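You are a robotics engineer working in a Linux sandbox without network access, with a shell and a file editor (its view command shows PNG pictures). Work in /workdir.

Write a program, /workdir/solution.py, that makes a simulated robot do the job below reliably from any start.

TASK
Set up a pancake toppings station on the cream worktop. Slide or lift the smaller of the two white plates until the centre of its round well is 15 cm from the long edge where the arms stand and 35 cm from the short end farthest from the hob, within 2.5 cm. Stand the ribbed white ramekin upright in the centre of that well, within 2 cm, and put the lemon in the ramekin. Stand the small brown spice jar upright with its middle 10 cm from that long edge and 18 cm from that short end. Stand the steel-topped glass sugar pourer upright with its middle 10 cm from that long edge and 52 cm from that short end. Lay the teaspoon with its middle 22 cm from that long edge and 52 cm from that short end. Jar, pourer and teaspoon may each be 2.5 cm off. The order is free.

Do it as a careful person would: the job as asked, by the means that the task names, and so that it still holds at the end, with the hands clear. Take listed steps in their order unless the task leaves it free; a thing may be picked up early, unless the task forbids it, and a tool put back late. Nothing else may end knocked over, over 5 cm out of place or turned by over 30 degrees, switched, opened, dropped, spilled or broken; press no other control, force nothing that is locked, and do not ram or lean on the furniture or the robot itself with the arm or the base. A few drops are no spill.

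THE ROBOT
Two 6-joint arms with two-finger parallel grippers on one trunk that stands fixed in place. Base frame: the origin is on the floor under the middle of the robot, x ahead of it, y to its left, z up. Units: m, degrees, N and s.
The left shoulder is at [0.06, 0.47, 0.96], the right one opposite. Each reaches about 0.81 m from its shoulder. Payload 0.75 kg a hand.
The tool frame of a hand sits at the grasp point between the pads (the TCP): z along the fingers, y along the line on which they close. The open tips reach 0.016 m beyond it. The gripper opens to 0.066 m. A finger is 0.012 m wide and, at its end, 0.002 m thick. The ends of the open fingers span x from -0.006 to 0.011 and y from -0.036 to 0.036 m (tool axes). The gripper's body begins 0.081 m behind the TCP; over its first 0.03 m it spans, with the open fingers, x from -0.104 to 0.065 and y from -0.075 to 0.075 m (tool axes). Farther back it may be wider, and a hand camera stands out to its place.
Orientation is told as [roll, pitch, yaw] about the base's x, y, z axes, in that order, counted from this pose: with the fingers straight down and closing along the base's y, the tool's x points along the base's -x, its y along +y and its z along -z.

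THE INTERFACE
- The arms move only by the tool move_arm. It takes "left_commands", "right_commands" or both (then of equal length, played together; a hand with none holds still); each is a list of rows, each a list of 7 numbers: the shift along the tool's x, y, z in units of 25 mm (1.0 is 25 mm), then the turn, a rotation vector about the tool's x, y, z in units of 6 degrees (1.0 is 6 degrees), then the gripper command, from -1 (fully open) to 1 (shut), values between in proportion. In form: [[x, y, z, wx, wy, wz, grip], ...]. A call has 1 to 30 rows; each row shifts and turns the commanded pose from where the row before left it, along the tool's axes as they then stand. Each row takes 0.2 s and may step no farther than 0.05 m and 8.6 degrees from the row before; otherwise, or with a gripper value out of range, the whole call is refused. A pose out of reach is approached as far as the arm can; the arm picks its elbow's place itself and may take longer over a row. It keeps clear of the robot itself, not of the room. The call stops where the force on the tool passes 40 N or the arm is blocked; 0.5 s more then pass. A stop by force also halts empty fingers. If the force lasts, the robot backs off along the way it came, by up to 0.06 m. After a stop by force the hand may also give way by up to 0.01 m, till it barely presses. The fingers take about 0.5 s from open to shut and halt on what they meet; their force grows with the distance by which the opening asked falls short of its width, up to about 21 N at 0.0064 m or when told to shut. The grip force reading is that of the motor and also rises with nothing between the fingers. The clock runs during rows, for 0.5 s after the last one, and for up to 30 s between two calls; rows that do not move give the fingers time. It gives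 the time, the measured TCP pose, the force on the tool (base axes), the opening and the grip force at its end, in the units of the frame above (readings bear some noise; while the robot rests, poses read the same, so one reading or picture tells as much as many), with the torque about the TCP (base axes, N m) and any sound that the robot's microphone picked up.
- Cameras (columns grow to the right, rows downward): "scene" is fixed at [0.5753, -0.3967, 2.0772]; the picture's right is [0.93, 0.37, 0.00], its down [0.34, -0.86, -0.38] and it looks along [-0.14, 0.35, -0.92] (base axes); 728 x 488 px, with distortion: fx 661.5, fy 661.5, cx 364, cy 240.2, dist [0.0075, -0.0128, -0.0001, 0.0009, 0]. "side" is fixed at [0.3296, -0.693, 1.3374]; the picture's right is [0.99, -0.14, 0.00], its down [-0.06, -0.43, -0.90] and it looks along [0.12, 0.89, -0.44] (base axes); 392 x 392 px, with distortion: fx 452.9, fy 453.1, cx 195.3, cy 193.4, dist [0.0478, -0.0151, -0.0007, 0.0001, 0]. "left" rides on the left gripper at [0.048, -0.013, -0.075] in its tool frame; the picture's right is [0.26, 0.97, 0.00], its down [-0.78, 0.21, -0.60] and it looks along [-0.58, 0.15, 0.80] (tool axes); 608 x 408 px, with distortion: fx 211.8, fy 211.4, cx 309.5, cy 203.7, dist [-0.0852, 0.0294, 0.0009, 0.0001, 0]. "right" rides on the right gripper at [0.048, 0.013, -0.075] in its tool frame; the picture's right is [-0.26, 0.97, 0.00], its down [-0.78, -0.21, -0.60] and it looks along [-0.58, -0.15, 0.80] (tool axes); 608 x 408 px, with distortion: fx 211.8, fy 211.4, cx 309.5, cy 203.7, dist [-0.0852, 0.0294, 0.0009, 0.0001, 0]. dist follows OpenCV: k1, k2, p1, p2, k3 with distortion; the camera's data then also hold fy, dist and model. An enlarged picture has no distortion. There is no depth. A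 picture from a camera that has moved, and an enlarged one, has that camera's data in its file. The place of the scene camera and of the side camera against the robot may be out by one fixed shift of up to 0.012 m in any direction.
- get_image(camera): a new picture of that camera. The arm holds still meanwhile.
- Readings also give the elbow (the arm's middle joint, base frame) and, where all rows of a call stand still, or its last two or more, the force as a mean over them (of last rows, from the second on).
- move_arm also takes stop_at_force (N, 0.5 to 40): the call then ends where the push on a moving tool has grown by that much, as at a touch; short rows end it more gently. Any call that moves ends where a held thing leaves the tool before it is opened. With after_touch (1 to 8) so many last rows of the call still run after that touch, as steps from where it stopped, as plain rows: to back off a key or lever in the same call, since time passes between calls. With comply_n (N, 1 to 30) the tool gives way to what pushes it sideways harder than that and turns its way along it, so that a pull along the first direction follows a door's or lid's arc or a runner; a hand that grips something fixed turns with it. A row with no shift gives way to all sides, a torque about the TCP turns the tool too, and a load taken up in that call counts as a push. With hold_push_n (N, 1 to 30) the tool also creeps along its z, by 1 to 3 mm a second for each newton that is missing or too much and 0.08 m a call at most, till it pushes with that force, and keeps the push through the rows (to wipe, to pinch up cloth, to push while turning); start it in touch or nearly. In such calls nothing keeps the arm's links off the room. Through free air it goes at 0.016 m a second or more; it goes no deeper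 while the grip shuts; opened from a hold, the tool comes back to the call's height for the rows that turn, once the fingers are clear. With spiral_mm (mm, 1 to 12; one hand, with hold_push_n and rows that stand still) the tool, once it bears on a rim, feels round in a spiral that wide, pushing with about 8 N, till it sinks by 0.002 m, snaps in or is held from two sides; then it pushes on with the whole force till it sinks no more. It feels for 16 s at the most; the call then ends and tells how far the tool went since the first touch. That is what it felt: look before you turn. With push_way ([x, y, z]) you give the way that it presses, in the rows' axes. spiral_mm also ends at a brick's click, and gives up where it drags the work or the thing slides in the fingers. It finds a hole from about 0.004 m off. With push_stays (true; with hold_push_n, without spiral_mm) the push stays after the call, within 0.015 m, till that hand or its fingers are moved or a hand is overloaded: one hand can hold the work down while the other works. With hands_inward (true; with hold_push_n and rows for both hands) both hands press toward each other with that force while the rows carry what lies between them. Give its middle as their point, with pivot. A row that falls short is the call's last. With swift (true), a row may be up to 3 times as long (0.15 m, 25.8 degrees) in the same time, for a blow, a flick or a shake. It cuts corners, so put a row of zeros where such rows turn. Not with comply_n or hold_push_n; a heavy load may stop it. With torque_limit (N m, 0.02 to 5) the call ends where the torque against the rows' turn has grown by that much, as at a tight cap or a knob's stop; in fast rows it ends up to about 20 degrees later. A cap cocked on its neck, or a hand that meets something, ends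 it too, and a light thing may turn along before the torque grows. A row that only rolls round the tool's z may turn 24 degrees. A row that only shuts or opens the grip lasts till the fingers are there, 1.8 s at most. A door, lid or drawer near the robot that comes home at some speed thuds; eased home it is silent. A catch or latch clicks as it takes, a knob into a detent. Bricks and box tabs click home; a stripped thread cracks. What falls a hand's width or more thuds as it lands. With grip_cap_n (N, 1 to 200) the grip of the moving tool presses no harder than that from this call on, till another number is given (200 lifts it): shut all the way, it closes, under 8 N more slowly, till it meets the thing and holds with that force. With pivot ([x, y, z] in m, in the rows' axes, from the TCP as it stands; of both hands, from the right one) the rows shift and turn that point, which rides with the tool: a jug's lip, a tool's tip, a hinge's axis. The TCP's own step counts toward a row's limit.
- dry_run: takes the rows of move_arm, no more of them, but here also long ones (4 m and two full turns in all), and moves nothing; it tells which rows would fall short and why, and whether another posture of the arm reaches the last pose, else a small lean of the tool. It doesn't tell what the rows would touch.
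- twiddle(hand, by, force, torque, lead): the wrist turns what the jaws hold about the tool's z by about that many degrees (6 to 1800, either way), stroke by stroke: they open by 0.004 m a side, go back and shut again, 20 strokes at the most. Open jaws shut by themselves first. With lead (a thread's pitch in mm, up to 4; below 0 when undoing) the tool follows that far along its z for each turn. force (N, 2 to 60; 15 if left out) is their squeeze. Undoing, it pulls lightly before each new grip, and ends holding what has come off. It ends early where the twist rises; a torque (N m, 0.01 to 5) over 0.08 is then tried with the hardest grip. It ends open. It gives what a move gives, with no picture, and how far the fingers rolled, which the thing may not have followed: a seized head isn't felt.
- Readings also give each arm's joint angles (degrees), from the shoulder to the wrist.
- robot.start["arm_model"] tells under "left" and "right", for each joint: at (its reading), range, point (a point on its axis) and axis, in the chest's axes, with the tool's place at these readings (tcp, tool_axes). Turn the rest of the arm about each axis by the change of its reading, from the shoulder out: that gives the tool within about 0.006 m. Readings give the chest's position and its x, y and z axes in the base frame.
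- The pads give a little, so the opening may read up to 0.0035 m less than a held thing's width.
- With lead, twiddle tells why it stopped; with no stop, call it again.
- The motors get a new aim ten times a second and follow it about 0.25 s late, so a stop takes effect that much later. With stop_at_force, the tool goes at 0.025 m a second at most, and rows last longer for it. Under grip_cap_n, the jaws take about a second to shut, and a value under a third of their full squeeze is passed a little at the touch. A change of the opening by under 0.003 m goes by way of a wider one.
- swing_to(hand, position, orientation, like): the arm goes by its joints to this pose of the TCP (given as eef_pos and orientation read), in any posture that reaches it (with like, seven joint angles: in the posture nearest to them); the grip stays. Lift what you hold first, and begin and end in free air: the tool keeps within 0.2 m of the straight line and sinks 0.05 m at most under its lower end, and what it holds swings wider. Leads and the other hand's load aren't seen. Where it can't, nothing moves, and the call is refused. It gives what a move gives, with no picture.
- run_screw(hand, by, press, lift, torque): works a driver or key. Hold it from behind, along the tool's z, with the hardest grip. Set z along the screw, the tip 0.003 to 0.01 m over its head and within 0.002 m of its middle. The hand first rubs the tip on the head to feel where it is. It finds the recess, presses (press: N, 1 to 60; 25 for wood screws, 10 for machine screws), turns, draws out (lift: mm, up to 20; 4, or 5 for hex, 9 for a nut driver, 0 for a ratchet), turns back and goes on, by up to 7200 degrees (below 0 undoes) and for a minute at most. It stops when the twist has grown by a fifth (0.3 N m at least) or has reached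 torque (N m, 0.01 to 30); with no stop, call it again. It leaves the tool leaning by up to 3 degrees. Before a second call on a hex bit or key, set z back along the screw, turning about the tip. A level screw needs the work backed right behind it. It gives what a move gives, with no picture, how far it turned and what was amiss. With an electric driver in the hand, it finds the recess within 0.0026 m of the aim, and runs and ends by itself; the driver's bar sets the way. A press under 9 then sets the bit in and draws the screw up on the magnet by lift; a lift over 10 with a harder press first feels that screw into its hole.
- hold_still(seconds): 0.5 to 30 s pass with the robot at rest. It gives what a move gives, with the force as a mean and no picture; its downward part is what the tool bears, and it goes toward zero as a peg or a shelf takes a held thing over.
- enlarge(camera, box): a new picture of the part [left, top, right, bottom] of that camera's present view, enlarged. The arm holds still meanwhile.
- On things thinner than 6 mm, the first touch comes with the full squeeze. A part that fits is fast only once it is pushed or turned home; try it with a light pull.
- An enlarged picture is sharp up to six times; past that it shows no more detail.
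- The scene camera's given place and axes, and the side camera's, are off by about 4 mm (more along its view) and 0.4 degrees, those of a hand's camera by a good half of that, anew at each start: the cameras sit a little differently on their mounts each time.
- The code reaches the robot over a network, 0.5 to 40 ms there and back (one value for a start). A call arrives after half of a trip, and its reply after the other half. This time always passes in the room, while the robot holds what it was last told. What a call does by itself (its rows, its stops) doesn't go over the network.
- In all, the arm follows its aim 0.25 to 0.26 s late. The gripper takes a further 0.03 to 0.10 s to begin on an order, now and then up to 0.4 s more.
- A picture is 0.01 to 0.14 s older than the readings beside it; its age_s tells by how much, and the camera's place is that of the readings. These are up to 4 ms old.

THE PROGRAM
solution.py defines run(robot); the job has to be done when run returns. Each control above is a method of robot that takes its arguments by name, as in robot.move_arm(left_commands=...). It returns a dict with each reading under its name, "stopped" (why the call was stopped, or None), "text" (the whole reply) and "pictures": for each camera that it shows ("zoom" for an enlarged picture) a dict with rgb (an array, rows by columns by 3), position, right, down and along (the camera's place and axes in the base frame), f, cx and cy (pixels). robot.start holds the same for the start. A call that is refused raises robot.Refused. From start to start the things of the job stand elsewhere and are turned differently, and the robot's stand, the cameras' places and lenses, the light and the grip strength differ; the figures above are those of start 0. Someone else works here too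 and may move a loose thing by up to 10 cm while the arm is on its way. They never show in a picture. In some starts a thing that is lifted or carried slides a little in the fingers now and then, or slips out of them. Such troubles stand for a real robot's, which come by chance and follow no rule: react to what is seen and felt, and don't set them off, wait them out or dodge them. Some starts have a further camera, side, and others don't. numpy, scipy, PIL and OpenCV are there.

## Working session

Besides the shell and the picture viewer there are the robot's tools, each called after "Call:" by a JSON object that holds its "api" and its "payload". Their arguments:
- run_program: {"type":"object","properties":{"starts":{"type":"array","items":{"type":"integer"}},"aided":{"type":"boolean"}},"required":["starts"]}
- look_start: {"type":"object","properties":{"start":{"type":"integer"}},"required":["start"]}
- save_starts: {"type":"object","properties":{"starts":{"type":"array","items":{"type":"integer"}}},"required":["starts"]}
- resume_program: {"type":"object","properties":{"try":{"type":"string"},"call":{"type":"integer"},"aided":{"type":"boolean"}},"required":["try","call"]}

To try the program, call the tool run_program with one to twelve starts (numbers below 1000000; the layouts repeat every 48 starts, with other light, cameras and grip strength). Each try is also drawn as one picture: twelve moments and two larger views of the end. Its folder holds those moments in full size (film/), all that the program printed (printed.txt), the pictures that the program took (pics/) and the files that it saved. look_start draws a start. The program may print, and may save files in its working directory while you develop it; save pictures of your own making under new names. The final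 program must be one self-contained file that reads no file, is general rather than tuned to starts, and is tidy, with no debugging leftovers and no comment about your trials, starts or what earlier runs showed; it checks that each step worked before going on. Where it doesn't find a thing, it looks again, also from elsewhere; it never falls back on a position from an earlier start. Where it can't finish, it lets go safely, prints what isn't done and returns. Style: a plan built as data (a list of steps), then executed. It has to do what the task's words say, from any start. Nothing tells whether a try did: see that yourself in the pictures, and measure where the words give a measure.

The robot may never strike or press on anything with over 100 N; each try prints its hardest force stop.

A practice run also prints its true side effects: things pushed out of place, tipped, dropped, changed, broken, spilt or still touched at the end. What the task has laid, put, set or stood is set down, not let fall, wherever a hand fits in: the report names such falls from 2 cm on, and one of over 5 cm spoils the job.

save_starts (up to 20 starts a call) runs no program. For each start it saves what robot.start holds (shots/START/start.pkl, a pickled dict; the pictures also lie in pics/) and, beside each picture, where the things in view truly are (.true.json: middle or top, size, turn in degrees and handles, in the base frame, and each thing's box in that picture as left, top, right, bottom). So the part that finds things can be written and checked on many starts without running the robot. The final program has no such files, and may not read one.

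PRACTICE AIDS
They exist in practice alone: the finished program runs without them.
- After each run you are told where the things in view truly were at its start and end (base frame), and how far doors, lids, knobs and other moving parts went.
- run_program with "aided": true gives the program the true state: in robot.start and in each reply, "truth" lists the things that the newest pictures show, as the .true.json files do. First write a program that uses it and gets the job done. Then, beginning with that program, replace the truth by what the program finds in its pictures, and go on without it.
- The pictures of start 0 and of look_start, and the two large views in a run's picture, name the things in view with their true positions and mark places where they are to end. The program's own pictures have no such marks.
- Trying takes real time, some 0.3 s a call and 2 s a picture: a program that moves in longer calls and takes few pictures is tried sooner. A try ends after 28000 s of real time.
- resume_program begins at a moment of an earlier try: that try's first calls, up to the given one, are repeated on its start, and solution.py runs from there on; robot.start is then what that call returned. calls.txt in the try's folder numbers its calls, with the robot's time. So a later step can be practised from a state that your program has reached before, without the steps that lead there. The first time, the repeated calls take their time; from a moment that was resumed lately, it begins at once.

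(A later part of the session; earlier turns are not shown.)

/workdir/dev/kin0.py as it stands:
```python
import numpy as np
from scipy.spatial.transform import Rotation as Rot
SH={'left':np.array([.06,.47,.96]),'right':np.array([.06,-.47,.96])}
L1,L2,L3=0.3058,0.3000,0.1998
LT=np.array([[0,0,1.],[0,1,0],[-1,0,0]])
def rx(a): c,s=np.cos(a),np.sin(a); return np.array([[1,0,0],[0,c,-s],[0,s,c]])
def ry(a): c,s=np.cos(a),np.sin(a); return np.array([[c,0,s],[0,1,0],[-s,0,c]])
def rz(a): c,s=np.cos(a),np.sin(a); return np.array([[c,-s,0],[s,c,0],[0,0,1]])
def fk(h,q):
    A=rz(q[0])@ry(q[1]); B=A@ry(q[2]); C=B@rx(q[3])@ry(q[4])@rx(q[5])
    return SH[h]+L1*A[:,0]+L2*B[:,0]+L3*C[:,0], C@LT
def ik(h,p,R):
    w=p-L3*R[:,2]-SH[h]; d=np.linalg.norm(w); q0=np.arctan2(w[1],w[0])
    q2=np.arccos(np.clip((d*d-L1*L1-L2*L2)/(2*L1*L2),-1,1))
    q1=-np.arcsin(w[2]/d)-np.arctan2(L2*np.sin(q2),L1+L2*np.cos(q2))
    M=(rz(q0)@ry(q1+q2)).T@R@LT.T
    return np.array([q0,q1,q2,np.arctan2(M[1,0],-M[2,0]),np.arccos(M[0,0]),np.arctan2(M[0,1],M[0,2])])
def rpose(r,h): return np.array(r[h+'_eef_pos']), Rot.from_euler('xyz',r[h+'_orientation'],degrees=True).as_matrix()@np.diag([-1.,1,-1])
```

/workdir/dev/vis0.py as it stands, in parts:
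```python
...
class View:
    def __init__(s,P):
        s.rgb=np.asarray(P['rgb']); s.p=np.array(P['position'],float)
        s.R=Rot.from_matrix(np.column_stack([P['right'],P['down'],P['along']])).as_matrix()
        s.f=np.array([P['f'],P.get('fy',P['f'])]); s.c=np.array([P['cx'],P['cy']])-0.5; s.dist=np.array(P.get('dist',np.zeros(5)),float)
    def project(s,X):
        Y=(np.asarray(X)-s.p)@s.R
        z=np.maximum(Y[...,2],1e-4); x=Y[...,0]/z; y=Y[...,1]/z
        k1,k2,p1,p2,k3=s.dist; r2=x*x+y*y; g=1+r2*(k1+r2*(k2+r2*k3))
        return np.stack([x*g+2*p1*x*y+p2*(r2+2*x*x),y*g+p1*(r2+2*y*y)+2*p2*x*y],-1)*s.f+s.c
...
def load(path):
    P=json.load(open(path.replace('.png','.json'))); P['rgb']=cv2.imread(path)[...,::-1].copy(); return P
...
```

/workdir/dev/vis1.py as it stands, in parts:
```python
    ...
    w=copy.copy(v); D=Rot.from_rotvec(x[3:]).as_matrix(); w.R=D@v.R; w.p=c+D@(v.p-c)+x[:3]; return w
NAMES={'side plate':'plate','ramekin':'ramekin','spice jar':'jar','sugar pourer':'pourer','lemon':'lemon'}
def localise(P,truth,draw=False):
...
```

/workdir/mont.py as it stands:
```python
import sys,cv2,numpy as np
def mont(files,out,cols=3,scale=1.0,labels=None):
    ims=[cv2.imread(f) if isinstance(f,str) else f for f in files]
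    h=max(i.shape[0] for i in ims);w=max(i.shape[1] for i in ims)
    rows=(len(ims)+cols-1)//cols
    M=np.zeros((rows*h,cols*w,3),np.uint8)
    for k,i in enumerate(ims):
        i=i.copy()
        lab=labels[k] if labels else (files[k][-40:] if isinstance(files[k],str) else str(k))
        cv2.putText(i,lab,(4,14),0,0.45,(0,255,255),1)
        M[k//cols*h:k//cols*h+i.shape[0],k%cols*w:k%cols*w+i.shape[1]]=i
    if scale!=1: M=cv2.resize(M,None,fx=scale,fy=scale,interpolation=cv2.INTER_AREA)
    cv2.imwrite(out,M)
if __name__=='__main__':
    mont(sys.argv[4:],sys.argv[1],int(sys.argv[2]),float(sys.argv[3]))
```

```bash
cd /workdir && cat > dev/t6.py <<'E'
import sys,pickle; sys.path+=['dev','.']
from vis1 import *
from kin0 import *
np.set_printoptions(suppress=True,linewidth=200)
for s in (0,1,5,8):
  d=pickle.load(open(f'runs/004_start{s}/data.pkl','rb'))
  for h in SH:
    D=[]
    for P in d['pics']:
        if P['cam']!=h: continue
        x,sd,res,M,R,im=localise(P,d['start']['truth']); v=View(P); p,R=rpose(P['r'],h)
        X,U,N=[np.concatenate([m[i] for m in M]) for i in range(3)]
        D.append((v,ik(h,p,R),X,U,N,R.T@v.R))
    Rm=Rot.from_matrix([e[5] for e in D]).mean().as_matrix(); pm=np.array([.048,.013*(1 if h=='right' else -1),-.075])
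    for play in (1e-6,0.003):
        sig=np.r_[[0.006]*6,[0.002]*3,[0.002]*3,[0.004]*3,[0.05]*3,[play]*(6*len(D))]
        def f(x,per=False):
            x=x*sig; out=[]
            for i,(v,q,X,U,N,_) in enumerate(D):
                p,R=fk(h,q); a=L1*np.cos(q[1]); b=L2*np.cos(q[1]+q[2]); c=(rz(q[0]).T@R[:,2])[0]*L3
                p,R=fk(h,q+x[:6]+x[18+6*i:24+6*i]+np.array([0,x[6]*(a+.6*b+.15*c)/.4,x[7]*(b+.25*c)/.3,0,x[8]*c/.2,0]))
                E=Rot.from_rotvec(x[15:18]).as_matrix()
                w=copy.copy(v); w.p=p+x[9:12]+R@(E@pm+x[12:15]); w.R=R@E@Rm
                out.append(((w.project(X)-U)*N).sum(1))
            if per: return [np.median(abs(o)).round(2) for o in out]
            return np.concatenate(out+[x/sig*0.7])
        r=least_squares(f,np.zeros(len(sig)),loss='soft_l1',f_scale=1.5); x=r.x*sig
        print(s,h,'dq',np.degrees(x[:6]).round(1),'sag',np.degrees(x[6:9]).round(1),'shift',(x[9:12]*1e3).round(1),'tool',(x[12:15]*1e3).round(1),np.degrees(x[15:18]).round(2),'res',np.mean(f(r.x,True)).round(2),np.degrees(x[18:].reshape(-1,6).std(0)).round(2))
    if s==5 and h=='right': print(np.degrees(x[18:].reshape(-1,6)).round(2))
E
time python3 dev/t6.py
```

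```text
0 left dq [-0.4  1.4  4.6  2.3 -3.5 -0. ] sag [-1.  -3.3  1.2] shift [-7.6 -1.8 12. ] tool [ 1.2 -0.3  3.3] [-0.08 -0.29 -0.63] res 0.52 [0. 0. 0. 0. 0. 0.]
0 left dq [-0.6 -0.4 -0.2  2.2 -0.6 -0. ] sag [-0.  -0.   0.1] shift [-5.7 -1.9 -3.4] tool [-3.1  0.5  3.3] [-0.21 -0.32 -0.66] res 0.35 [0.29 0.13 0.26 0.31 0.41 0.37]
0 right dq [-0.5 -1.7  5.2  0.7  0.  -0. ] sag [-0.  -2.9  1.1] shift [7.5 3.7 1.1] tool [1.  0.9 2. ] [-0.01  0.12 -3.35] res 0.68 [0. 0. 0. 0. 0. 0.]
0 right dq [-0.2 -1.4  1.   0.6  1.  -0. ] sag [-0.   0.1  0.3] shift [4.9 0.2 5.8] tool [-0.7 -1.3  9.8] [ 0.01 -0.08 -3.06] res 0.35 [0.33 0.49 0.91 0.34 0.75 0.37]
1 left dq [-0.1  0.2  0.   0.3  0.4  0. ] sag [-0.1  0.1 -0.1] shift [1.6 0.4 0.7] tool [ 0.2 -1.  -1. ] [-0.03  0.    3.87] res 0.38 [0. 0. 0. 0. 0. 0.]
1 left dq [-0.5  0.3 -0.1  0.5  0.2  0. ] sag [ 0.1 -0.  -0.1] shift [3.1 3.5 0.9] tool [ 0.4 -1.6 -0.4] [0.07 0.11 3.48] res 0.34 [0.1  0.37 0.22 0.11 0.29 0.09]
1 right dq [ 0.6 -0.1  0.5 -2.6 -1.  -0. ] sag [-0.  -0.   0.1] shift [-4.2  3.6  1.5] tool [-0.  -0.9 -3.2] [ 0.07  0.07 -0.81] res 0.37 [0. 0. 0. 0. 0. 0.]
1 right dq [ 0.9 -0.9  0.4 -2.8 -0.2 -0. ] sag [0. 0. 0.] shift [-1.5  5.1 -0.4] tool [-0.1 -1.5  0.4] [ 0.05  0.06 -0.57] res 0.21 [0.08 0.33 0.21 0.05 0.23 0.08]
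5 left dq [-0.1 -0.2  0.2  0.9  2.4  0. ] sag [-0.5 -0.5  0.5] shift [ 5.8 -4.5 -7.1] tool [-1.2  1.5  0.7] [ 0.34 -0.02  0.62] res 0.52 [0. 0. 0. 0. 0. 0.]
5 left dq [-0.   0.6  0.   0.5  0.9  0. ] sag [-0.   0.   0.2] shift [1.5 0.9 0.8] tool [-2.5 -0.7 -2.3] [ 0.16 -0.01  0.91] res 0.24 [0.15 0.38 0.25 0.15 0.25 0.22]
5 right dq [-1.3 -2.   0.4  3.7  1.  -0. ] sag [0.3 0.2 0.2] shift [  6.3   0.3 -11.6] tool [-3.   0.1 -3.4] [-0.05  0.44 -2.25] res 0.57 [0. 0. 0. 0. 0. 0.]
5 right dq [-1.3  0.1 -0.2  3.8  0.2 -0. ] sag [-0.1 -0.   0.3] shift [-1.8 -5.1 -0.6] tool [-2.9  0.4 -2.3] [-0.14  0.13 -2.4 ] res 0.28 [0.23 0.31 0.27 0.21 0.23 0.31]
[[ 0.12  0.32 -0.11 -0.28  0.02  0.6 ]
 [ 0.07 -0.05  0.12 -0.17 -0.08  0.07]
 [-0.13  0.4  -0.49  0.23  0.37 -0.04]
 [ 0.2  -0.66  0.61  0.15  0.15  0.01]
 [ 0.24 -0.17  0.14  0.07  0.11 -0.08]
 [ 0.08 -0.28  0.03  0.16  0.02  0.31]
 [-0.29 -0.17 -0.1   0.09  0.35  0.13]
 [ 0.04  0.34 -0.19 -0.21 -0.26 -0.2 ]
 [-0.51  0.09 -0.11  0.4  -0.31 -0.14]
 [-0.23  0.08  0.15 -0.19 -0.29 -0.64]]
8 left dq [ 0.3  0.8  0.1 -1.4  0.3 -0. ] sag [-0.3  0.  -0.1] shift [2.6 4.1 2.7] tool [-2.5  1.3 -2. ] [-0.17  0.13 -0.32] res 0.33 [0. 0. 0. 0. 0. 0.]
8 left dq [ 0.2  0.6 -0.  -1.   0.3 -0. ] sag [-0. -0.  0.] shift [2.9 4.7 0.6] tool [-2.4  0.9 -3.9] [ 0.14  0.18 -0.6 ] res 0.27 [0.11 0.17 0.08 0.06 0.15 0.12]
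8 right dq [ 1.7  0.3  0.  -4.2 -3.1 -0. ] sag [-0.1 -0.1  0.2] shift [-11.   -0.6   2.4] tool [-1.9 -1.7  5.7] [ 0.16  0.12 -1.34] res 0.29 [0. 0. 0. 0. 0. 0.]
8 right dq [ 1.9 -0.6 -0.1 -4.1 -1.7 -0. ] sag [-0.1 -0.   0.1] shift [-5.5  1.2 -2.6] tool [-1.7 -1.6  6.3] [ 0.38 -0.21 -1.21] res 0.23 [0.16 0.25 0.19 0.13 0.52 0.2 ]
real	0m23.760s
user	0m41.892s
sys	0m0.112s
```

```bash
cd /workdir && cat > dev/t6.py <<'E'
import sys,pickle; sys.path+=['dev','.']
from vis1 import *
from kin0 import *
np.set_printoptions(suppress=True,linewidth=220)
ALL=[]
for s in (0,1,5,8):
  d=pickle.load(open(f'runs/004_start{s}/data.pkl','rb'))
  for h in SH:
    D=[]; qp=ik(h,*rpose(d['start'],h)); sg=np.zeros(6)
    for P in d['pics']:
        if P['cam']!=h: continue
        x,sd,res,M,R,im=localise(P,d['start']['truth']); v=View(P); p,R=rpose(P['r'],h)
        X,U,N=[np.concatenate([m[i] for m in M]) for i in range(3)]
        q=ik(h,p,R); sg=np.clip(sg+(q-qp)/0.005,-1,1); qp=q
        D.append((v,q,X,U,N,R.T@v.R,sg,res))
    ALL.append((s,h,D))
print('per-picture',np.mean([e[7] for s,h,D in ALL for e in D]))
base=dict(dq=[.04]*6,sag=[.005]*3,shift=[.002]*3,tool=[.003]*3,trot=[.005]*3,brot=[0]*3,gain=[0]*6,play=[0]*6,link=[0]*2,lens=[0]*3)
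for name,ch in dict(base={},shift=dict(shift=[.03]*3),brot=dict(shift=[.03]*3,brot=[.02]*3),gain=dict(shift=[.03]*3,gain=[.01]*6),play=dict(shift=[.03]*3,play=[.005]*6),link=dict(shift=[.03]*3,link=[.003]*2),lens=dict(shift=[.03]*3,lens=[.01,2,2])).items():
    S={**base,**ch}; sig=np.concatenate(list(S.values())); act=sig>0; cuts=np.cumsum([len(v) for v in S.values()])[:-1]; RES=[]
    for s,h,D in ALL:
        Rm=Rot.from_matrix([e[5] for e in D]).mean().as_matrix(); pm=np.array([.048,.013*(1 if h=='right' else -1),-.075])
        def un(y):
            x=np.zeros(len(sig)); x[act]=y*sig[act]; return dict(zip(S,np.split(x,cuts)))
        def f(y,per=False):
            x=un(y); out=[]; B=Rot.from_rotvec(x['brot']).as_matrix(); E=Rot.from_rotvec(x['trot']).as_matrix()
            for i,(v,q,X,U,N,_,sg,_) in enumerate(D):
                p,R=fk(h,q); a=L1*np.cos(q[1]); b=L2*np.cos(q[1]+q[2]); c=(rz(q[0]).T@R[:,2])[0]*L3
                qq=q+x['dq']+x['gain']*(q-[.6,-1.1,1.1,0,1.1,0])+x['play']*sg; qq[[1,2,4]]+=x['sag']*[(a+.6*b+.15*c)/.4,(b+.25*c)/.3,c/.2]
                p,R=fk(h,qq); p=p+x['link'][0]*(rz(q[0])@ry(q[1]))[:,0]+x['link'][1]*(rz(q[0])@ry(q[1]+q[2]))[:,0]
                p=SH[h]+B@(p-SH[h]); R=B@R
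                w=copy.copy(v); w.p=p+x['shift']+R@(pm+x['tool']); w.R=R@E@Rm; w.f=v.f*(1+x['lens'][0]); w.c=v.c+x['lens'][1:]
                out.append(((w.project(X)-U)*N).sum(1))
            if per: return [np.median(abs(o)).round(2) for o in out]
            return np.concatenate(out+[y*0.7])
        r=least_squares(f,np.zeros(act.sum()),loss='soft_l1',f_scale=1); x=un(r.x); RES.append(np.mean(f(r.x,True)))
        if name in('shift',): print('   ',s,h,{k:(v*(1000 if k in('shift','tool','link') else 57.3)).round(1).tolist() for k,v in x.items() if v.any()})
    print(name,np.round(RES,2),np.mean(RES).round(3))
E
time python3 dev/t6.py
```

```text
per-picture 0.20932354057534522
base [0.48 0.66 0.38 0.36 0.5  0.54 0.33 0.28] 0.441
    0 left {'dq': [-0.5, 1.3, 9.0, 2.3, -3.3, -0.6], 'sag': [-0.8, -8.0, 2.1], 'shift': [-7.2, -1.9, 9.4], 'tool': [2.3, -0.5, 3.2], 'trot': [-0.1, -0.4, -0.0]}
    0 right {'dq': [-0.5, -2.0, 7.3, 0.7, -0.0, -3.4], 'sag': [0.1, -4.8, 1.5], 'shift': [8.3, 4.5, 0.9], 'tool': [1.1, 0.9, 1.8], 'trot': [-0.0, 0.1, -0.0]}
    1 left {'dq': [-0.1, 0.2, -0.3, 0.3, 0.4, 3.9], 'sag': [-0.1, 0.4, -0.1], 'shift': [1.4, 0.3, 0.9], 'tool': [0.0, -1.0, -0.8], 'trot': [-0.0, 0.0, 0.0]}
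    1 right {'dq': [0.6, -0.1, 1.2, -2.6, -1.3, -0.8], 'sag': [-0.0, -0.4, 0.2], 'shift': [-4.1, 3.6, 3.5], 'tool': [0.1, -0.8, -2.8], 'trot': [0.1, 0.1, -0.0]}
    5 left {'dq': [-0.1, -0.3, 2.3, 0.8, 3.1, 0.7], 'sag': [-0.4, -3.2, 1.0], 'shift': [6.8, -5.2, -12.0], 'tool': [-0.6, 1.6, -0.7], 'trot': [0.3, -0.1, -0.0]}
    5 right {'dq': [-1.3, -2.0, 0.4, 3.7, 1.1, -2.2], 'sag': [0.3, 0.2, 0.2], 'shift': [6.6, 0.7, -12.2], 'tool': [-3.5, -0.2, -4.0], 'trot': [-0.1, 0.4, -0.0]}
    8 left {'dq': [0.3, 1.0, -0.1, -1.4, 0.2, -0.3], 'sag': [-0.4, 0.1, -0.1], 'shift': [2.2, 4.5, 3.3], 'tool': [-2.6, 1.0, -2.1], 'trot': [-0.2, 0.1, -0.0]}
    8 right {'dq': [1.7, 0.4, 0.6, -4.2, -3.2, -1.3], 'sag': [-0.1, -0.6, 0.3], 'shift': [-11.2, -0.7, 3.5], 'tool': [-2.0, -1.5, 5.9], 'trot': [0.2, 0.1, -0.0]}
shift [0.48 0.66 0.38 0.36 0.5  0.55 0.33 0.28] 0.441
brot [0.49 0.61 0.35 0.27 0.51 0.55 0.32 0.28] 0.422
gain [0.42 0.59 0.37 0.34 0.33 0.51 0.31 0.27] 0.394
play [0.41 0.51 0.35 0.28 0.37 0.56 0.3  0.25] 0.379
link [0.47 0.65 0.37 0.34 0.48 0.53 0.33 0.26] 0.427
lens [0.45 0.66 0.37 0.35 0.51 0.52 0.31 0.27] 0.43
real	0m28.074s
user	0m51.435s
sys	0m0.219s
```

```bash
cd /workdir && mkdir -p src && cat > src/a_head.py <<'E'
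"""Set up a pancake toppings station on the cream worktop.

The scene camera gives a map of the worktop and the six things. Each hand finds its own place in
that map with its camera, since the motor readings are degrees and millimetres off. The plan is a
list of steps; each is carried out, measured in a new picture and repeated if it does not hold.
Lengths are in metres, angles in radians, and poses are 4 x 4 matrices in the base frame.
"""
import copy
from dataclasses import dataclass, field, replace

import cv2
import numpy as np
from scipy.optimize import least_squares
from scipy.spatial.transform import Rotation

DEG = np.pi / 180
UP = np.array([0.0, 0.0, 1.0])
TOP_Z = 0.85        # height of the worktop
TOP_WIDTH = 0.80    # from long edge to long edge
WORK_AREA = (0.62, 0.86)    # the part of it, from the corner, in which things are sought


# ---------------------------------------------------------------- geometry

def norm(v):
    return np.linalg.norm(v, axis=-1)


def unit(v):
    return v / np.maximum(norm(v), 1e-12)[..., None]


def wrap(angle):
    return (angle + np.pi) % (2 * np.pi) - np.pi


def turn(axis, angle):
    """Rotation about x, y or z (0, 1, 2); an array of angles gives an array of poses."""
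    i, j = (axis + 1) % 3, (axis + 2) % 3
    pose = np.tile(np.eye(4), np.shape(angle) + (1, 1))
    pose[..., i, i] = pose[..., j, j] = np.cos(angle)
    pose[..., j, i] = np.sin(angle)
    pose[..., i, j] = -pose[..., j, i]
    return pose


def shift(vector):
    pose = np.tile(np.eye(4), np.shape(vector)[:-1] + (1, 1))
    pose[..., :3, 3] = vector
    return pose


def apply(pose, points):
    return points @ np.swapaxes(pose[..., :3, :3], -1, -2) + pose[..., None, :3, 3]


def nudge(pose, twist):
    """Shift a pose by twist[:3] and turn it about its own origin by twist[3:] (base axes)."""
    out = np.array(pose)
    out[..., :3, :3] = Rotation.from_rotvec(twist[3:]).as_matrix() @ pose[..., :3, :3]
    out[..., :3, 3] += twist[:3]
    return out


def twist_between(a, b):
    return np.r_[b[:3, 3] - a[:3, 3], Rotation.from_matrix(b[:3, :3] @ a[:3, :3].T).as_rotvec()]


def straight(*poses, step=0.01):
    """Closely spaced poses along the straight lines through the given ones."""
    path = [poses[0]]
    for a, b in zip(poses, poses[1:]):
        twist = twist_between(a, b)
        count = int(max(norm(twist[:3]), 0.15 * norm(twist[3:])) / step) + 1
        path += [nudge(a, twist * k / count) for k in range(1, count + 1)]
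    return np.array(path)


def grid(*axes):
    """Every combination of the values, as one flat array for each axis."""
    return [a.ravel() for a in np.meshgrid(*axes, indexing="ij")]


def lathe(*profile):
    """Points on a body of revolution about z, from (radius, height) pairs."""
    a = np.linspace(0, 2 * np.pi, 48, endpoint=False)
    return np.vstack([np.column_stack([r * np.cos(a), r * np.sin(a), z + 0 * a]) for r, z in profile])


E
cat > src/b_things.py <<'E'
# ---------------------------------------------------------------- the things

# Colour cues: weights on red, green and blue, each taken relative to the worktop's colour.
BRIGHT = np.array([0.5, 0.5, 0.0], np.float32)
YELLOW = np.array([0.0, 1.0, -1.0], np.float32)
RED = np.array([1.0, -1.0, 0.0], np.float32)


@dataclass(frozen=True)
class Kind:
    radius: float
    height: float
    parts: tuple        # (points of a convex part, cue that is higher inside its outline than outside)
    discs: tuple = ()   # footprint of a long thing, as (place along its x, radius)


def lemon_body():
    s = np.sin(np.linspace(-1.5, 1.5, 25))
    return lathe(*zip(0.0289 * (1 - abs(s) ** 2.2) ** (1 / 2.2), 0.0385 * s))[:, [2, 0, 1]] + 0.0283 * UP


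def spoon_handle():
    spine = [(0.018, 0.002, 0.011), (-0.02, 0.003, 0.009), (-0.062, 0.0046, 0.004), (-0.07, 0.002, 0.004)]
    return np.array([(x, side * w, z) for x, w, z in spine for side in (-1, 1)])


KINDS = {
    "plate": Kind(0.100, 0.020, ((lathe((0.0992, 0.019)), 6 * BRIGHT - 12 * YELLOW),)),
    "ramekin": Kind(0.045, 0.046, ((lathe((0.0442, 0.044)), 4 * BRIGHT - 10 * YELLOW),
                                   (lathe((0.0395, 0.0445)), -8 * BRIGHT))),
    "jar": Kind(0.0215, 0.103, ((lathe((0.0188, 0.1005), (0.018, 0.1025), (0.0208, 0.072), (0.0208, 0.056)),
                                 -1.5 * BRIGHT + 4 * RED),)),
    "pourer": Kind(0.034, 0.135, ((lathe((0.0265, 0.124), (0.0145, 0.1335)), -3 * BRIGHT),
                                  (lathe((0.028, 0.086), (0.031, 0.005)), -7 * BRIGHT))),
    "lemon": Kind(0.042, 0.057, ((lemon_body(), 3 * YELLOW),), ((-0.012, 0.029), (0.012, 0.029))),
    "spoon": Kind(0.070, 0.014, ((spoon_handle(), -3 * BRIGHT),
                                 (lathe((1, 0.009)) * [0.0235, 0.0145, 1] + [0.0465, 0, 0], -3 * BRIGHT)),
                  ((0.055, 0.015), (0.037, 0.015)) + tuple((x, 0.006) for x in np.arange(-0.064, 0.02, 0.01))),
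}


@dataclass
class Thing:
    name: str
    at: np.ndarray      # the point under its middle on which it rests
    yaw: float = 0.0

    @property
    def kind(self):
        return KINDS[self.name]

    @property
    def pose(self):
        return shift(self.at) @ turn(2, self.yaw)

    def cylinders(self):
        """The room it takes, as rows of x, y, radius and top."""
        along, radius = np.transpose(self.kind.discs or ((0.0, self.kind.radius),))
        xy = self.at[:2] + along[:, None] * self.pose[:2, 0]
        return np.column_stack([xy, radius, np.full(len(xy), self.at[2] + self.kind.height)])


E
cat > src/c_view.py <<'E'
# ---------------------------------------------------------------- pictures

def sample(image, uv):
    return cv2.remap(image, uv.astype(np.float32), None, cv2.INTER_LINEAR)


def outline(cloud, eye, count=64):
    """Points and tangents along the outline of a convex cloud as seen from the eye."""
    rays = cloud - eye
    ahead = unit(rays.mean(0))
    across = unit(np.cross(ahead, [1, 0.3, 0.1]))
    uv = rays @ np.column_stack([across, np.cross(ahead, across)]) / np.maximum(rays @ ahead, 1e-3)[:, None]
    hull = cv2.convexHull((uv * 1e4).astype(np.float32), returnPoints=False)[:, 0]
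    hull = np.r_[hull, hull[0]]
    arc = np.r_[0, np.cumsum(norm(np.diff(uv[hull], axis=0)))]
    even = np.linspace(0, arc[-1], count, endpoint=False)
    points = np.column_stack([np.interp(even, arc, cloud[hull, i]) for i in range(3)])
    return points, unit(np.roll(points, -1, 0) - np.roll(points, 1, 0))


def edge_line(a, b, eye, count):
    """Points and tangents from a to b, evenly spaced as seen from the eye."""
    tangent = unit(b - a)
    foot = (eye - a) @ tangent
    distance = norm(eye - a - foot * tangent)
    ends = np.arctan((np.array([0, norm(b - a)]) - foot) / distance)
    along = foot + distance * np.tan(np.linspace(*ends, count))
    return a + along[:, None] * tangent, np.tile(tangent, (count, 1))


@dataclass
class Match:
    """Points of a model's outline, paired with the edge that a picture shows near them."""
    points: np.ndarray
    pixels: np.ndarray
    normals: np.ndarray
    score: float    # 0 to 1: how clearly the edge shows where the outline is in view
    share: float    # how much of the outline is in view

    def misfit(self, view, moved=np.eye(4)):
        return ((view.project(apply(moved, self.points)) - self.pixels) * self.normals).sum(1)


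class View:
    """A picture with its camera."""

    def __init__(self, picture):
        self.rgb = np.asarray(picture["rgb"], np.float32)
        self.pose = shift(picture["position"])
        axes = np.column_stack([picture["right"], picture["down"], picture["along"]])
        self.pose[:3, :3] = Rotation.from_matrix(axes).as_matrix()
        self.focal = np.array([picture["f"], picture.get("fy", picture["f"])])
        self.centre = np.array([picture["cx"], picture["cy"]]) - 0.5
        self.dist = np.array(picture.get("dist", np.zeros(5)), float)
        self.usable = np.ones(self.rgb.shape[:2], np.float32)
        self.colour = self.rgb / np.percentile(self.rgb, 85, axis=(0, 1)).astype(np.float32)

    @property
    def eye(self):
        return self.pose[:3, 3]

    def seen_from(self, pose):
        view = copy.copy(self)
        view.pose = pose
        return view

    def project(self, points):
        local = (points - self.eye) @ self.pose[:3, :3]
        x, y = (local[..., i] / np.maximum(local[..., 2], 1e-4) for i in (0, 1))
        k1, k2, p1, p2, k3 = self.dist
        r2 = x * x + y * y
        gain = 1 + r2 * (k1 + r2 * (k2 + r2 * k3))
        bent = [x * gain + 2 * p1 * x * y + p2 * (r2 + 2 * x * x),
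                y * gain + 2 * p2 * x * y + p1 * (r2 + 2 * y * y)]
        return np.stack(bent, -1) * self.focal + self.centre

    def on_plane(self, pixels, z):
        """Where the rays through the pixels meet the level z."""
        flat = ((np.asarray(pixels, float) - self.centre) / self.focal).reshape(-1, 1, 2)
        flat = cv2.undistortPoints(flat, np.eye(3), self.dist)[:, 0]
        rays = np.column_stack([flat, np.ones(len(flat))]) @ self.pose[:3, :3].T
        return self.eye + rays * ((z - self.eye[2]) / np.minimum(rays[:, 2], -1e-6))[:, None]

    def balance(self, corner):
        """Express the colours relative to the worktop's."""
        u, v = grid(np.arange(4, self.rgb.shape[1], 8), np.arange(4, self.rgb.shape[0], 8))
        local = apply(np.linalg.inv(corner), self.on_plane(np.column_stack([u, v]), TOP_Z))[:, :2]
        on_top = (local > 0).all(1) & (local < [TOP_WIDTH, WORK_AREA[1]]).all(1) & (self.usable[v, u] > 0)
        if on_top.sum() > 30:
            colours = self.rgb[v[on_top], u[on_top]]
            colours = colours[colours[:, 1] >= np.percentile(colours[:, 1], 35)]
            self.colour = self.rgb / np.maximum(np.median(colours, axis=0), 1)

    def match(self, points, tangents, cue, reach, line=False, blockers=()):
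        """Slide an outline by up to reach pixels onto the picture's edges. None if it is out of view."""
        pixels = self.project(points)
        along = unit(self.project(points + 1e-4 * tangents) - pixels)
        normals = np.column_stack([along[:, 1], -along[:, 0]])
        seen = (sample(self.usable, pixels[None])[0] > 0.9) & ((points - self.eye) @ self.pose[:3, 2] > 0.015)
        if len(blockers):
            way = self.eye - points
            steps = np.linspace(0.02, 0.9, 24)[:, None, None] * np.minimum(1, 0.25 / norm(way))[:, None]
            seen &= cylinder_distance(points + steps * way, blockers).min(0) > 0
        if seen.sum() < 10:
            return None
        points, pixels, normals = points[seen], pixels[seen], normals[seen]

        half = int(1.5 * reach) + 7
        across = pixels[:, None] + np.arange(-half, half + 1)[None, :, None] * normals[:, None]
        step = np.array([[0.15, 0.4, 0.45, 0, -0.45, -0.4, -0.15]], np.float32)
        edge = cv2.filter2D(sample(self.colour, across) @ cue.astype(np.float32), -1, step)
        edge *= cv2.erode(sample(self.usable, across), np.ones((1, 7), np.uint8)) > 0.9
        strength = np.tanh(np.maximum(edge, 0))
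        strength = (strength + cv2.dilate(strength, np.ones((1, 3), np.uint8))) / 2

        basis = normals
        if line:
            far = norm(pixels - pixels[0]) / norm(pixels[-1] - pixels[0])
            basis = np.column_stack([1 - far, far])
        slides = np.column_stack(grid(*[np.arange(-reach, reach + 1)] * 2))
        columns = np.rint(slides @ basis.T).astype(int) + half
        rows = np.arange(len(points))
        scores = strength[rows, columns].mean(1)
        best = columns[(scores - 0.03 * (norm(slides) / reach) ** 2).argmax()]
        best = best + edge[rows[:, None], best[:, None] + np.arange(-2, 3)].argmax(1) - 2
        before, peak, after = (edge[rows, best + k] for k in (-1, 0, 1))
        good = (peak > 0.25) & (peak >= before) & (peak >= after)
        offset = best - half + 0.5 * (before - after) / np.minimum(before - 2 * peak + after, -1e-6)
        found = pixels + offset[:, None] * normals
        return Match(points[good], found[good], normals[good], float(scores.max()), float(seen.mean()))

    def match_thing(self, thing, reach, others=(), pose=None):
        """Matches for those of a thing's parts that are in view and not behind the other things."""
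        pose = thing.pose if pose is None else pose
        blockers = cylinders_of(t for t in others if t.name not in (thing.name, "plate", "spoon"))
        found = (self.match(*outline(apply(pose, cloud), self.eye), cue, reach, blockers=blockers)
                 for cloud, cue in thing.kind.parts)
        return [m for m in found if m]

    def match_worktop(self, corner, reach, others=(), edges=3):
        """Matches for the near long edge, the short end and the far long edge."""
        ends = apply(corner, np.array([[0, 0.8, 0], [0, 0, 0], [TOP_WIDTH, 0, 0], [TOP_WIDTH, 1.1, 0]]))
        found = (self.match(*edge_line(ends[k + 1], ends[k], self.eye, 120), 3 * BRIGHT, reach, True,
                            cylinders_of(others)) for k in range(edges))
        return [m for m in found if m and m.score > 0.4]

    def fit_thing(self, thing, reaches, others=(), lift=1e-4):
        """Refine a thing's place (its height may give by about lift). Returns it and how well it shows."""
        give = np.array([0.02, 0.02, lift, 0.3 if thing.kind.discs else 1e-4])
        x, score = np.zeros(4), 0.0

        def placed(x):
            return replace(thing, at=thing.at + (x * give)[:3], yaw=thing.yaw + x[3] * give[3])

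        for reach in reaches:
            matches = self.match_thing(placed(x), reach, others)
            if sum(len(m.points) for m in matches) < 12:
                return thing, 0.0
            back = np.linalg.inv(placed(x).pose)
            x = robust_fit(lambda y: [m.misfit(self, placed(y).pose @ back) for m in matches], x, reach)[0]
            score = np.average([m.score for m in matches], weights=[m.share for m in matches])
        return placed(x), float(score)


def robust_fit(misfits, x, reach):
    """Least squares that ignores stray edge points. x is in units of its expected size.

    Returns x and its covariance.
    """
    scale = max(0.8, reach / 5)
    for _ in range(6):
        residual = np.concatenate(misfits(x))
        slope = np.column_stack([(np.concatenate(misfits(x + 1e-3 * e)) - residual) / 1e-3 for e in np.eye(len(x))])
        step = np.zeros(len(x))
        for widen in (4, 2, 1, 1):
            weight = 0.15 / (1 + ((residual + slope @ step) / (widen * scale)) ** 2)
            information = slope.T @ (weight[:, None] * slope) + np.eye(len(x))
            step = -np.linalg.solve(information, slope.T @ (weight * residual) + x)
        x = x + step
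        if abs(slope @ step).max() < 0.1:
            break
    return x, np.linalg.inv(information)


def cylinders_of(things):
    return np.vstack([np.zeros((0, 4))] + [t.cylinders() for t in things])


def cylinder_distance(points, cylinders):
    """Distance from each point to the nearest of the upright cylinders; negative inside one."""
    nearest = np.full(points.shape[:-1], np.inf)
    for x, y, radius, top in cylinders:
        beside = np.hypot(points[..., 0] - x, points[..., 1] - y) - radius
        above = points[..., 2] - top
        outside = np.hypot(np.maximum(beside, 0), np.maximum(above, 0))
        nearest = np.minimum(nearest, outside + np.minimum(np.maximum(beside, above), 0))
    return nearest


E
cat > src/d_survey.py <<'E'
# ---------------------------------------------------------------- finding things

CELL = 0.002    # grid of the plan views in which things are sought
CLEAR_SCORE = 0.42


def find_corner(view):
    """The worktop's corner as a pose: x runs away from the arms' long edge, y toward the hob."""
    grey = cv2.GaussianBlur(view.rgb.mean(2), (0, 0), 1).astype(np.uint8)
    bright = cv2.threshold(grey, 0, 1, cv2.THRESH_OTSU)[1]
    border = max(cv2.findContours(bright, cv2.RETR_EXTERNAL, cv2.CHAIN_APPROX_NONE)[0], key=cv2.contourArea)[:, 0]
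    border = border[(border > 2).all(1) & (border < np.array(grey.shape[::-1]) - 3).all(1)]
    if len(border) < 100:
        return None
    points = view.on_plane(border, TOP_Z)

    def candidate(angle):
        local = apply(turn(2, -angle), points)[:, :2]
        least = np.percentile(local, 3, axis=0)
        return (abs(local - least) < 0.004).sum(), turn(2, angle) @ shift([*least, TOP_Z])

    corner = max(map(candidate, np.arange(-30, 30, 0.25) * DEG), key=lambda c: c[0])[1]
    for reach in (5, 3):
        matches = view.match_worktop(corner, reach, edges=2)
        if len(matches) < 2:
            return None

        def moved(x):
            return shift([0.02 * x[0], 0.02 * x[1], 0]) @ turn(2, 0.05 * x[2])

        corner = moved(robust_fit(lambda x: [m.misfit(view, moved(x)) for m in matches], np.zeros(3), reach)[0]) @ corner
    return corner


def plan_view(view, corner, height):
    """The picture laid out on a level grid at a height over the worktop, and the grid's points on the worktop."""
    x, y = np.meshgrid(np.arange(-0.04, WORK_AREA[0], CELL), np.arange(-0.04, WORK_AREA[1], CELL))
    points = apply(corner, np.dstack([x, y, 0 * x]))
    pixels = view.project(points + height * UP)
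    behind = view.eye + (points + height * UP - view.eye) * (view.eye[2] - TOP_Z) / (view.eye[2] - TOP_Z - height)
    on_top = (apply(np.linalg.inv(corner), behind)[..., :2] > 0.004).all(2) & (sample(view.usable, pixels) > 0.9)
    return sample(view.colour, pixels), on_top, points


def stencil(points, size):
    """The filled outline of points about the origin, as a kernel for a plan view."""
    kernel = np.zeros((2 * size + 1,) * 2, np.uint8)
    hull = cv2.convexHull(np.rint((points[:, :2] / CELL + size) * 16).astype(np.int32))
    return cv2.fillConvexPoly(kernel, hull, 1, shift=4).astype(np.float32)


def blob_score(mask, stencils):
    """How fully the mask covers all the stencils and leaves a band around them empty."""
    whole = np.maximum.reduce(stencils)
    band = cv2.dilate(whole, np.ones((11, 11))) - cv2.dilate(whole, np.ones((5, 5)))
    inside = np.prod([np.maximum(cv2.filter2D(mask, -1, s / s.sum()), 0) for s in stencils], axis=0)
    return inside ** (1 / len(stencils)) - cv2.filter2D(mask, -1, band / band.sum())


def ring_score(image, radius):
    """How evenly the image falls off outward across a circle about each cell."""
    size = int(radius / CELL) + 3
    x, y = np.meshgrid(*[np.arange(-size, size + 1, dtype=np.float32)] * 2)
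    distance = np.maximum(np.hypot(x, y), 1)
    ring = np.maximum(0, 1 - abs(distance - radius / CELL))
    dx, dy = (cv2.Sobel(image, -1, *order, scale=0.35) for order in ((1, 0), (0, 1)))
    slope = np.hypot(dx, dy) + 1e-6
    return -sum(cv2.filter2D(d * np.tanh(slope) / slope, -1, ring * k / distance / ring.sum())
                for d, k in ((dx, x), (dy, y)))


def likely_places(view, corner, name):
    """The few places in the picture that look most like the thing."""
    kind = KINDS[name]
    height = kind.parts[0][0][:, 2].mean() if kind.discs else kind.parts[0][0][0, 2]
    colour, on_top, points = plan_view(view, corner, height)
    light, yellow, red = colour @ BRIGHT, colour @ YELLOW, colour @ RED
    steel = on_top & (red < 0.15 * light + 0.02) & (yellow < 0.3)
    if name == "spoon":
        around = cv2.morphologyEx(np.minimum(light, 1), cv2.MORPH_CLOSE, np.ones((17, 17), np.uint8))
        mask = np.clip((around - light - 0.1) / 0.25, 0, 1) * steel
    else:
        mask = {"lemon": (yellow > 0.5 * colour[..., 1]) & (yellow > 0.25),
                "jar": (red > 0.22 * light) & (red > 0.06) & (yellow < 0.3),
                "pourer": steel & (light < 0.55)}.get(name, on_top).astype(np.float32)

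    yaws = np.zeros(1)
    if kind.discs:
        yaws = np.arange(0, 360, 4) * DEG if name == "spoon" else np.arange(0, 180, 15) * DEG
        size = int(kind.radius / CELL) + 7
        scores = np.array([blob_score(mask, [stencil(apply(turn(2, yaw), cloud), size) for cloud, _ in kind.parts])
                           for yaw in yaws])
    else:
        rims = [(cloud[0, 0], cue) for cloud, cue in kind.parts if abs(cloud[0, 2] - height) < 0.002]
        disc = stencil(lathe((rims[0][0], 0)), int(kind.radius / CELL) + 1)
        filled = np.clip(2 * cv2.filter2D(mask, -1, disc / disc.sum()), 0, 1)
        scores = np.mean([ring_score(colour @ cue, radius) for radius, cue in rims], axis=0)[None] * filled

    best, places = scores.max(0), []
    floor = max(0.12, 0.6 * best.max())
    while len(places) < 3 and best.max() > floor:
        cell = np.unravel_index(best.argmax(), best.shape)
        places.append((Thing(name, points[cell], yaws[scores[:, cell[0], cell[1]].argmax()]), best[cell]))
        best[norm(points - points[cell]) < 0.02] = 0
    return places


def find_thing(view, corner, name, others):
    """The thing as the picture shows it, or None. The others may hide parts of it or lie under it."""
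    found = []
    for thing, likeness in likely_places(view, corner, name):
        thing, score = view.fit_thing(thing, (5, 3, 2), others)
        if score > CLEAR_SCORE:
            found.append((score + likeness, thing))
        LOG('   cand', name, thing.at.round(3), round(float(likeness), 2), round(score, 2))
    return max(found, key=lambda f: f[0])[1] if found else None


E
cat > dev/lib.py <<'E'
import sys,glob,pickle,json,os,time
sys.path+=['/workdir','/workdir/dev']
from mont import mont
LOGS=[]
def LOG(*a): LOGS.append(' '.join(map(str,a)))
def SNAP(*a,**k): pass
for f in sorted(glob.glob('/workdir/src/*.py')): exec(compile(open(f).read(),f,'exec'))
np.set_printoptions(suppress=True,linewidth=220)
NAMES={'side plate':'plate','ramekin':'ramekin','spice jar':'jar','sugar pourer':'pourer','lemon':'lemon','teaspoon':'spoon'}
def shot_truth(s): return {NAMES[t['name']]:t for t in json.load(open(f'/workdir/shots/{s}/pics/000_scene.true.json'))['things'] if t['name'] in NAMES}
def loadpic(path):
    P=json.load(open(path.replace('.png','.json'))); P['rgb']=cv2.imread(path)[...,::-1].copy(); return P
def draw(view,things,corner=None):
    im=view.rgb[...,::-1].astype(np.uint8).copy()
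    for t in things:
        for cloud,_ in t.kind.parts:
            for u in view.project(outline(apply(t.pose,cloud),view.eye)[0]):
                if abs(u).max()<3000: cv2.circle(im,tuple(np.rint(u).astype(int)),0,(0,0,255),-1)
    return im
E
cat > dev/s1.py <<'E'
from lib import *
import lib
E={n:[] for n in KINDS}
for s in range(36):
    d=pickle.load(open(f'shots/{s}/start.pkl','rb')); v=View(d['pictures']['scene']); T=shot_truth(s); t0=time.time()
    c=find_corner(v)
    if c is None: print(s,'no corner'); continue
    v.balance(c); c0=np.array(T['plate']['centre'][:2])-[.11,.45]; found=[]; out=''
    for n in ('lemon','jar','pourer','ramekin','plate','spoon'):
        LOGS.clear(); t=find_thing(v,c,n,found)
        sc='|'.join(' '.join(l.split()[-2:]) for l in LOGS)
        if t is None: out+=f' {n}:NONE({sc})'; continue
        found.append(t); e=(apply(np.linalg.inv(c),t.at[None])[0,:2]-(T[n]['centre'][:2]-c0))*1000; E[n].append(e)
        out+=f' {n[:3]} {norm(e):.0f} ({sc})'
        if t.kind.discs: out+=f' y{np.degrees(wrap((t.yaw-T[n]["yaw"]*DEG)*(2 if n=="lemon" else 1))/(2 if n=="lemon" else 1)):.0f}'
    print(s,((c[:2,3]-c0)*1000).round(),out,round(time.time()-t0,1))
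E
python3 dev/s1.py
```

```text
0 [-16.  -9.]  lem 2 (0.82 0.78) y-3 jar 1 (0.59 0.71) pou 2 (0.88 0.77) ram 1 (0.81 0.82) pla 1 (0.83 0.85) spo 1 (0.79 0.83|0.56 0.54|0.55 0.44) y-0 1.8
1 [ 6. -7.]  lem 2 (0.88 0.8) y-5 jar 1 (0.55 0.72) pou 4 (0.93 0.83) ram 0 (0.85 0.83) pla 2 (0.78 0.8) spo 3 (0.81 0.85|0.61 0.57|0.6 0.53) y0 1.7
2 [-7. -5.]  lem 3 (0.91 0.86) y1 jar 0 (0.42 0.62|0.4 0.29) pou 1 (0.77 0.87) ram 0 (0.7 0.78) pla 0 (0.91 0.92) spo 1 (0.64 0.66|0.39 0.39|0.39 0.67) y-0 1.8
3 [-6. 10.]  lem 3 (0.83 0.82) y6 jar 5 (0.52 0.67) pou 10 (0.88 0.81) ram 1 (0.83 0.81) pla 6 (0.82 0.87) spo 7 (0.75 0.83|0.58 0.55|0.58 0.51) y1 1.8
4 [10. 10.]  lem 4 (0.87 0.82) y-7 jar 3 (0.52 0.67|0.37 0.62) pou 4 (0.66 0.76) ram 2 (0.74 0.74) pla 3 (0.96 0.96) spo 3 (0.66 0.69|0.44 0.59|0.4 0.52) y0 1.9
5 [2. 6.]  lem 2 (0.81 0.83) y-1 jar 1 (0.46 0.67) pou 2 (0.85 0.78) ram 0 (0.68 0.66) pla 1 (0.82 0.85) spo 1 (0.7 0.8|0.48 0.44|0.47 0.45) y0 1.8
6 [13. -6.]  lem 2 (0.87 0.82) y1 jar 1 (0.49 0.66) pou 1 (0.65 0.67) ram 1 (0.87 0.87) pla 1 (0.92 0.95) spo 2 (0.75 0.8|0.66 0.73|0.54 0.74) y0 1.9
7 [-0. -3.]  lem 2 (0.9 0.83) y0 jar 0 (0.52 0.71|0.39 0.71) pou 1 (0.87 0.77) ram 1 (0.77 0.76) pla 1 (0.65 0.76) spo 2 (0.71 0.77|0.56 0.51|0.55 0.52) y1 1.8
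8 [1. 8.]  lem 2 (0.84 0.8) y-1 jar 1 (0.45 0.68) pou 5 (0.62 0.65|0.4 0.37) ram 1 (0.89 0.83) pla 3 (0.8 0.84) spo 4 (0.77 0.82|0.58 0.56|0.56 0.54) y1 1.8
9 [10. -7.]  lem 3 (0.81 0.78) y12 jar 0 (0.19 0.66) pou 2 (0.82 0.76) ram 1 (0.79 0.78) pla 1 (0.91 0.92) spo 2 (0.8 0.86|0.54 0.5|0.53 0.51) y1 1.8
10 [4. 3.]  lem 1 (0.84 0.77) y0 jar 2 (0.53 0.66) pou 1 (0.75 0.69) ram 0 (0.78 0.79) pla 0 (0.95 0.93) spo 1 (0.75 0.72|0.49 0.7|0.46 0.47) y-0 1.9
11 [1. 5.]  lem 2 (0.84 0.83) y-6 jar 1 (0.49 0.69) pou 2 (0.88 0.77) ram 0 (0.81 0.82) pla 1 (0.83 0.86) spo 1 (0.77 0.82|0.55 0.51|0.53 0.51) y0 1.8
12 [12.  2.]  lem 1 (0.94 0.85) y3 jar:NONE(0.28 0.16|0.28 0.41) pou 3 (0.79 0.86) ram 2 (0.71 0.77) pla 1 (0.83 0.85) spo 1 (0.65 0.62) y-0 1.9
13 [4. 3.]  lem 7 (0.78 0.79) y-5 jar 4 (0.6 0.71) pou 7 (0.87 0.8) ram 2 (0.88 0.83) pla 5 (0.8 0.82) spo 5 (0.78 0.89|0.57 0.47|0.55 0.52) y-0 1.9
14 [-4.  7.]  lem 9 (0.76 0.78|0.47 0.8) y1 jar 2 (0.36 0.29|0.23 0.46) pou 6 (0.79 0.79) ram 1 (0.8 0.73) pla 4 (0.81 0.85) spo 4 (0.68 0.73|0.47 0.73|0.46 0.47) y-0 1.9
15 [ 1. -1.]  lem 3 (0.84 0.85) y-2 jar 1 (0.49 0.68) pou 2 (0.84 0.77) ram 1 (0.89 0.85) pla 1 (0.92 0.92) spo 1 (0.71 0.73|0.53 0.48|0.51 0.43) y-0 1.9
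16 [-5.  7.]  lem 2 (0.92 0.85) y-2 jar 2 (0.55 0.72|0.42 0.72) pou 3 (0.77 0.77) ram 1 (0.82 0.85) pla 2 (0.84 0.83) spo 4 (0.55 0.61|0.35 0.32) y2 1.9
17 [-12.  -5.]  lem 2 (0.89 0.87) y-1 jar 1 (0.52 0.63) pou 1 (0.59 0.7) ram 1 (0.65 0.76) pla 1 (0.96 0.97) spo 1 (0.72 0.75|0.46 0.57) y-1 1.9
18 [6. 6.]  lem 3 (0.87 0.83) y-1 jar 1 (0.46 0.66) pou 2 (0.93 0.8) ram 1 (0.72 0.8) pla 1 (0.76 0.81) spo 2 (0.73 0.8|0.56 0.55|0.56 0.51) y0 1.9
19 [7. 9.]  lem 5 (0.88 0.83) y-1 jar 2 (0.48 0.55|0.29 0.32) pou 6 (0.75 0.77) ram 1 (0.7 0.72) pla 4 (0.94 0.95) spo 4 (0.68 0.75|0.48 0.51) y-1 1.9
20 [-6. -3.]  lem 2 (0.98 0.82) y-15 jar 2 (0.54 0.71|0.4 0.27) pou 2 (0.76 0.73) ram 0 (0.66 0.67) pla 1 (0.96 0.95) spo 2 (0.6 0.58|0.39 0.32|0.36 0.58) y-0 1.9
21 [-7. -5.]  lem 6 (0.83 0.8) y7 jar 2 (0.57 0.67) pou 6 (0.82 0.74) ram 1 (0.88 0.83) pla 4 (0.87 0.9) spo 4 (0.65 0.7|0.55 0.54|0.54 0.54) y0 1.8
22 [-3.  0.]  lem 2 (0.92 0.84) y-5 jar 2 (0.51 0.7|0.44 0.28) pou 3 (0.89 0.78) ram 1 (0.5 0.7) pla 2 (0.47 0.51) spo 2 (0.73 0.8|0.5 0.47|0.49 0.47) y0 1.8
23 [-15.  12.]  lem 5 (0.9 0.82) y16 jar 1 (0.39 0.28|0.34 0.56) pou 3 (0.74 0.75) ram 2 (0.74 0.72) pla 3 (0.95 0.94) spo 5 (0.4 0.54|0.25 0.26|0.25 0.26) y4 1.8
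24 [ 9. -0.]  lem 4 (0.82 0.82) y-9 jar 1 (0.49 0.68) pou 3 (0.86 0.78) ram 1 (0.81 0.78) pla 1 (0.8 0.84) spo 2 (0.69 0.77|0.5 0.5|0.48 0.47) y0 1.8
25 [-6. -4.]  lem 2 (0.87 0.81) y-2 jar 1 (0.63 0.71) pou 1 (0.89 0.75) ram 1 (0.81 0.85) pla 1 (0.81 0.84) spo 1 (0.8 0.79|0.59 0.47|0.58 0.45) y-1 1.8
26 [-1.  1.]  lem 4 (0.89 0.85) y2 jar 1 (0.39 0.26|0.3 0.5) pou 5 (0.81 0.8) ram 3 (0.68 0.8) pla 3 (0.94 0.97) spo 3 (0.69 0.71|0.44 0.49|0.43 0.48) y-1 1.8
27 [-10.   3.]  lem 2 (0.94 0.8) y5 jar 0 (0.53 0.68|0.43 0.22) pou 2 (0.76 0.74) ram 1 (0.61 0.7) pla 2 (0.92 0.92) spo 1 (0.75 0.77|0.47 0.75) y-0 1.7
28 [ 6. -5.]  lem 1 (0.82 0.8) y4 jar 3 (0.52 0.66) pou 7 (0.79 0.73) ram 1 (0.75 0.8) pla 4 (0.91 0.92) spo 4 (0.7 0.71|0.47 0.46|0.46 0.52) y0 1.8
29 [ 5. -3.]  lem 4 (0.85 0.83) y8 jar 1 (0.55 0.69) pou 2 (0.76 0.77) ram 1 (0.57 0.63) pla 2 (0.87 0.88) spo 2 (0.71 0.74|0.49 0.64|0.44 0.37) y-0 1.8
30 [ 3. 12.]  lem 2 (0.83 0.81) y-7 jar 3 (0.6 0.68) pou 7 (0.87 0.8) ram 1 (0.47 0.52) pla 4 (0.88 0.89) spo 4 (0.71 0.74|0.51 0.4|0.51 0.45) y-0 1.8
31 [-1. 12.]  lem 2 (0.84 0.83|0.51 0.83) y-5 jar 2 (0.57 0.68) pou 4 (0.92 0.78) ram 1 (0.85 0.87) pla 3 (0.84 0.86) spo 3 (0.76 0.84|0.56 0.44|0.54 0.47) y-1 1.7
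32 [-0. -1.]  lem 2 (0.86 0.8) y3 jar 2 (0.52 0.62) pou 4 (0.82 0.7) ram 0 (0.67 0.73) pla 3 (0.87 0.91) spo 3 (0.71 0.75|0.47 0.53|0.45 0.51) y0 1.7
33 [3. 1.]  lem 5 (0.85 0.75) y-5 jar 2 (0.49 0.58) pou 8 (0.71 0.73) ram 1 (0.83 0.86) pla 5 (0.86 0.89) spo 5 (0.77 0.72|0.6 0.47|0.57 0.72) y-1 1.7
34 [-9. -0.]  lem 3 (0.83 0.81) y4 jar 1 (0.59 0.71) pou 1 (0.82 0.73) ram 0 (0.83 0.89) pla 0 (0.91 0.9) spo 1 (0.73 0.78|0.61 0.69|0.59 0.44) y-0 1.7
35 [ -4. -11.]  lem 3 (0.83 0.85) y7 jar 1 (0.49 0.67) pou 2 (0.89 0.79) ram 1 (0.85 0.83) pla 1 (0.84 0.86) spo 1 (0.7 0.75|0.51 0.41|0.49 0.48) y-0 1.7
```

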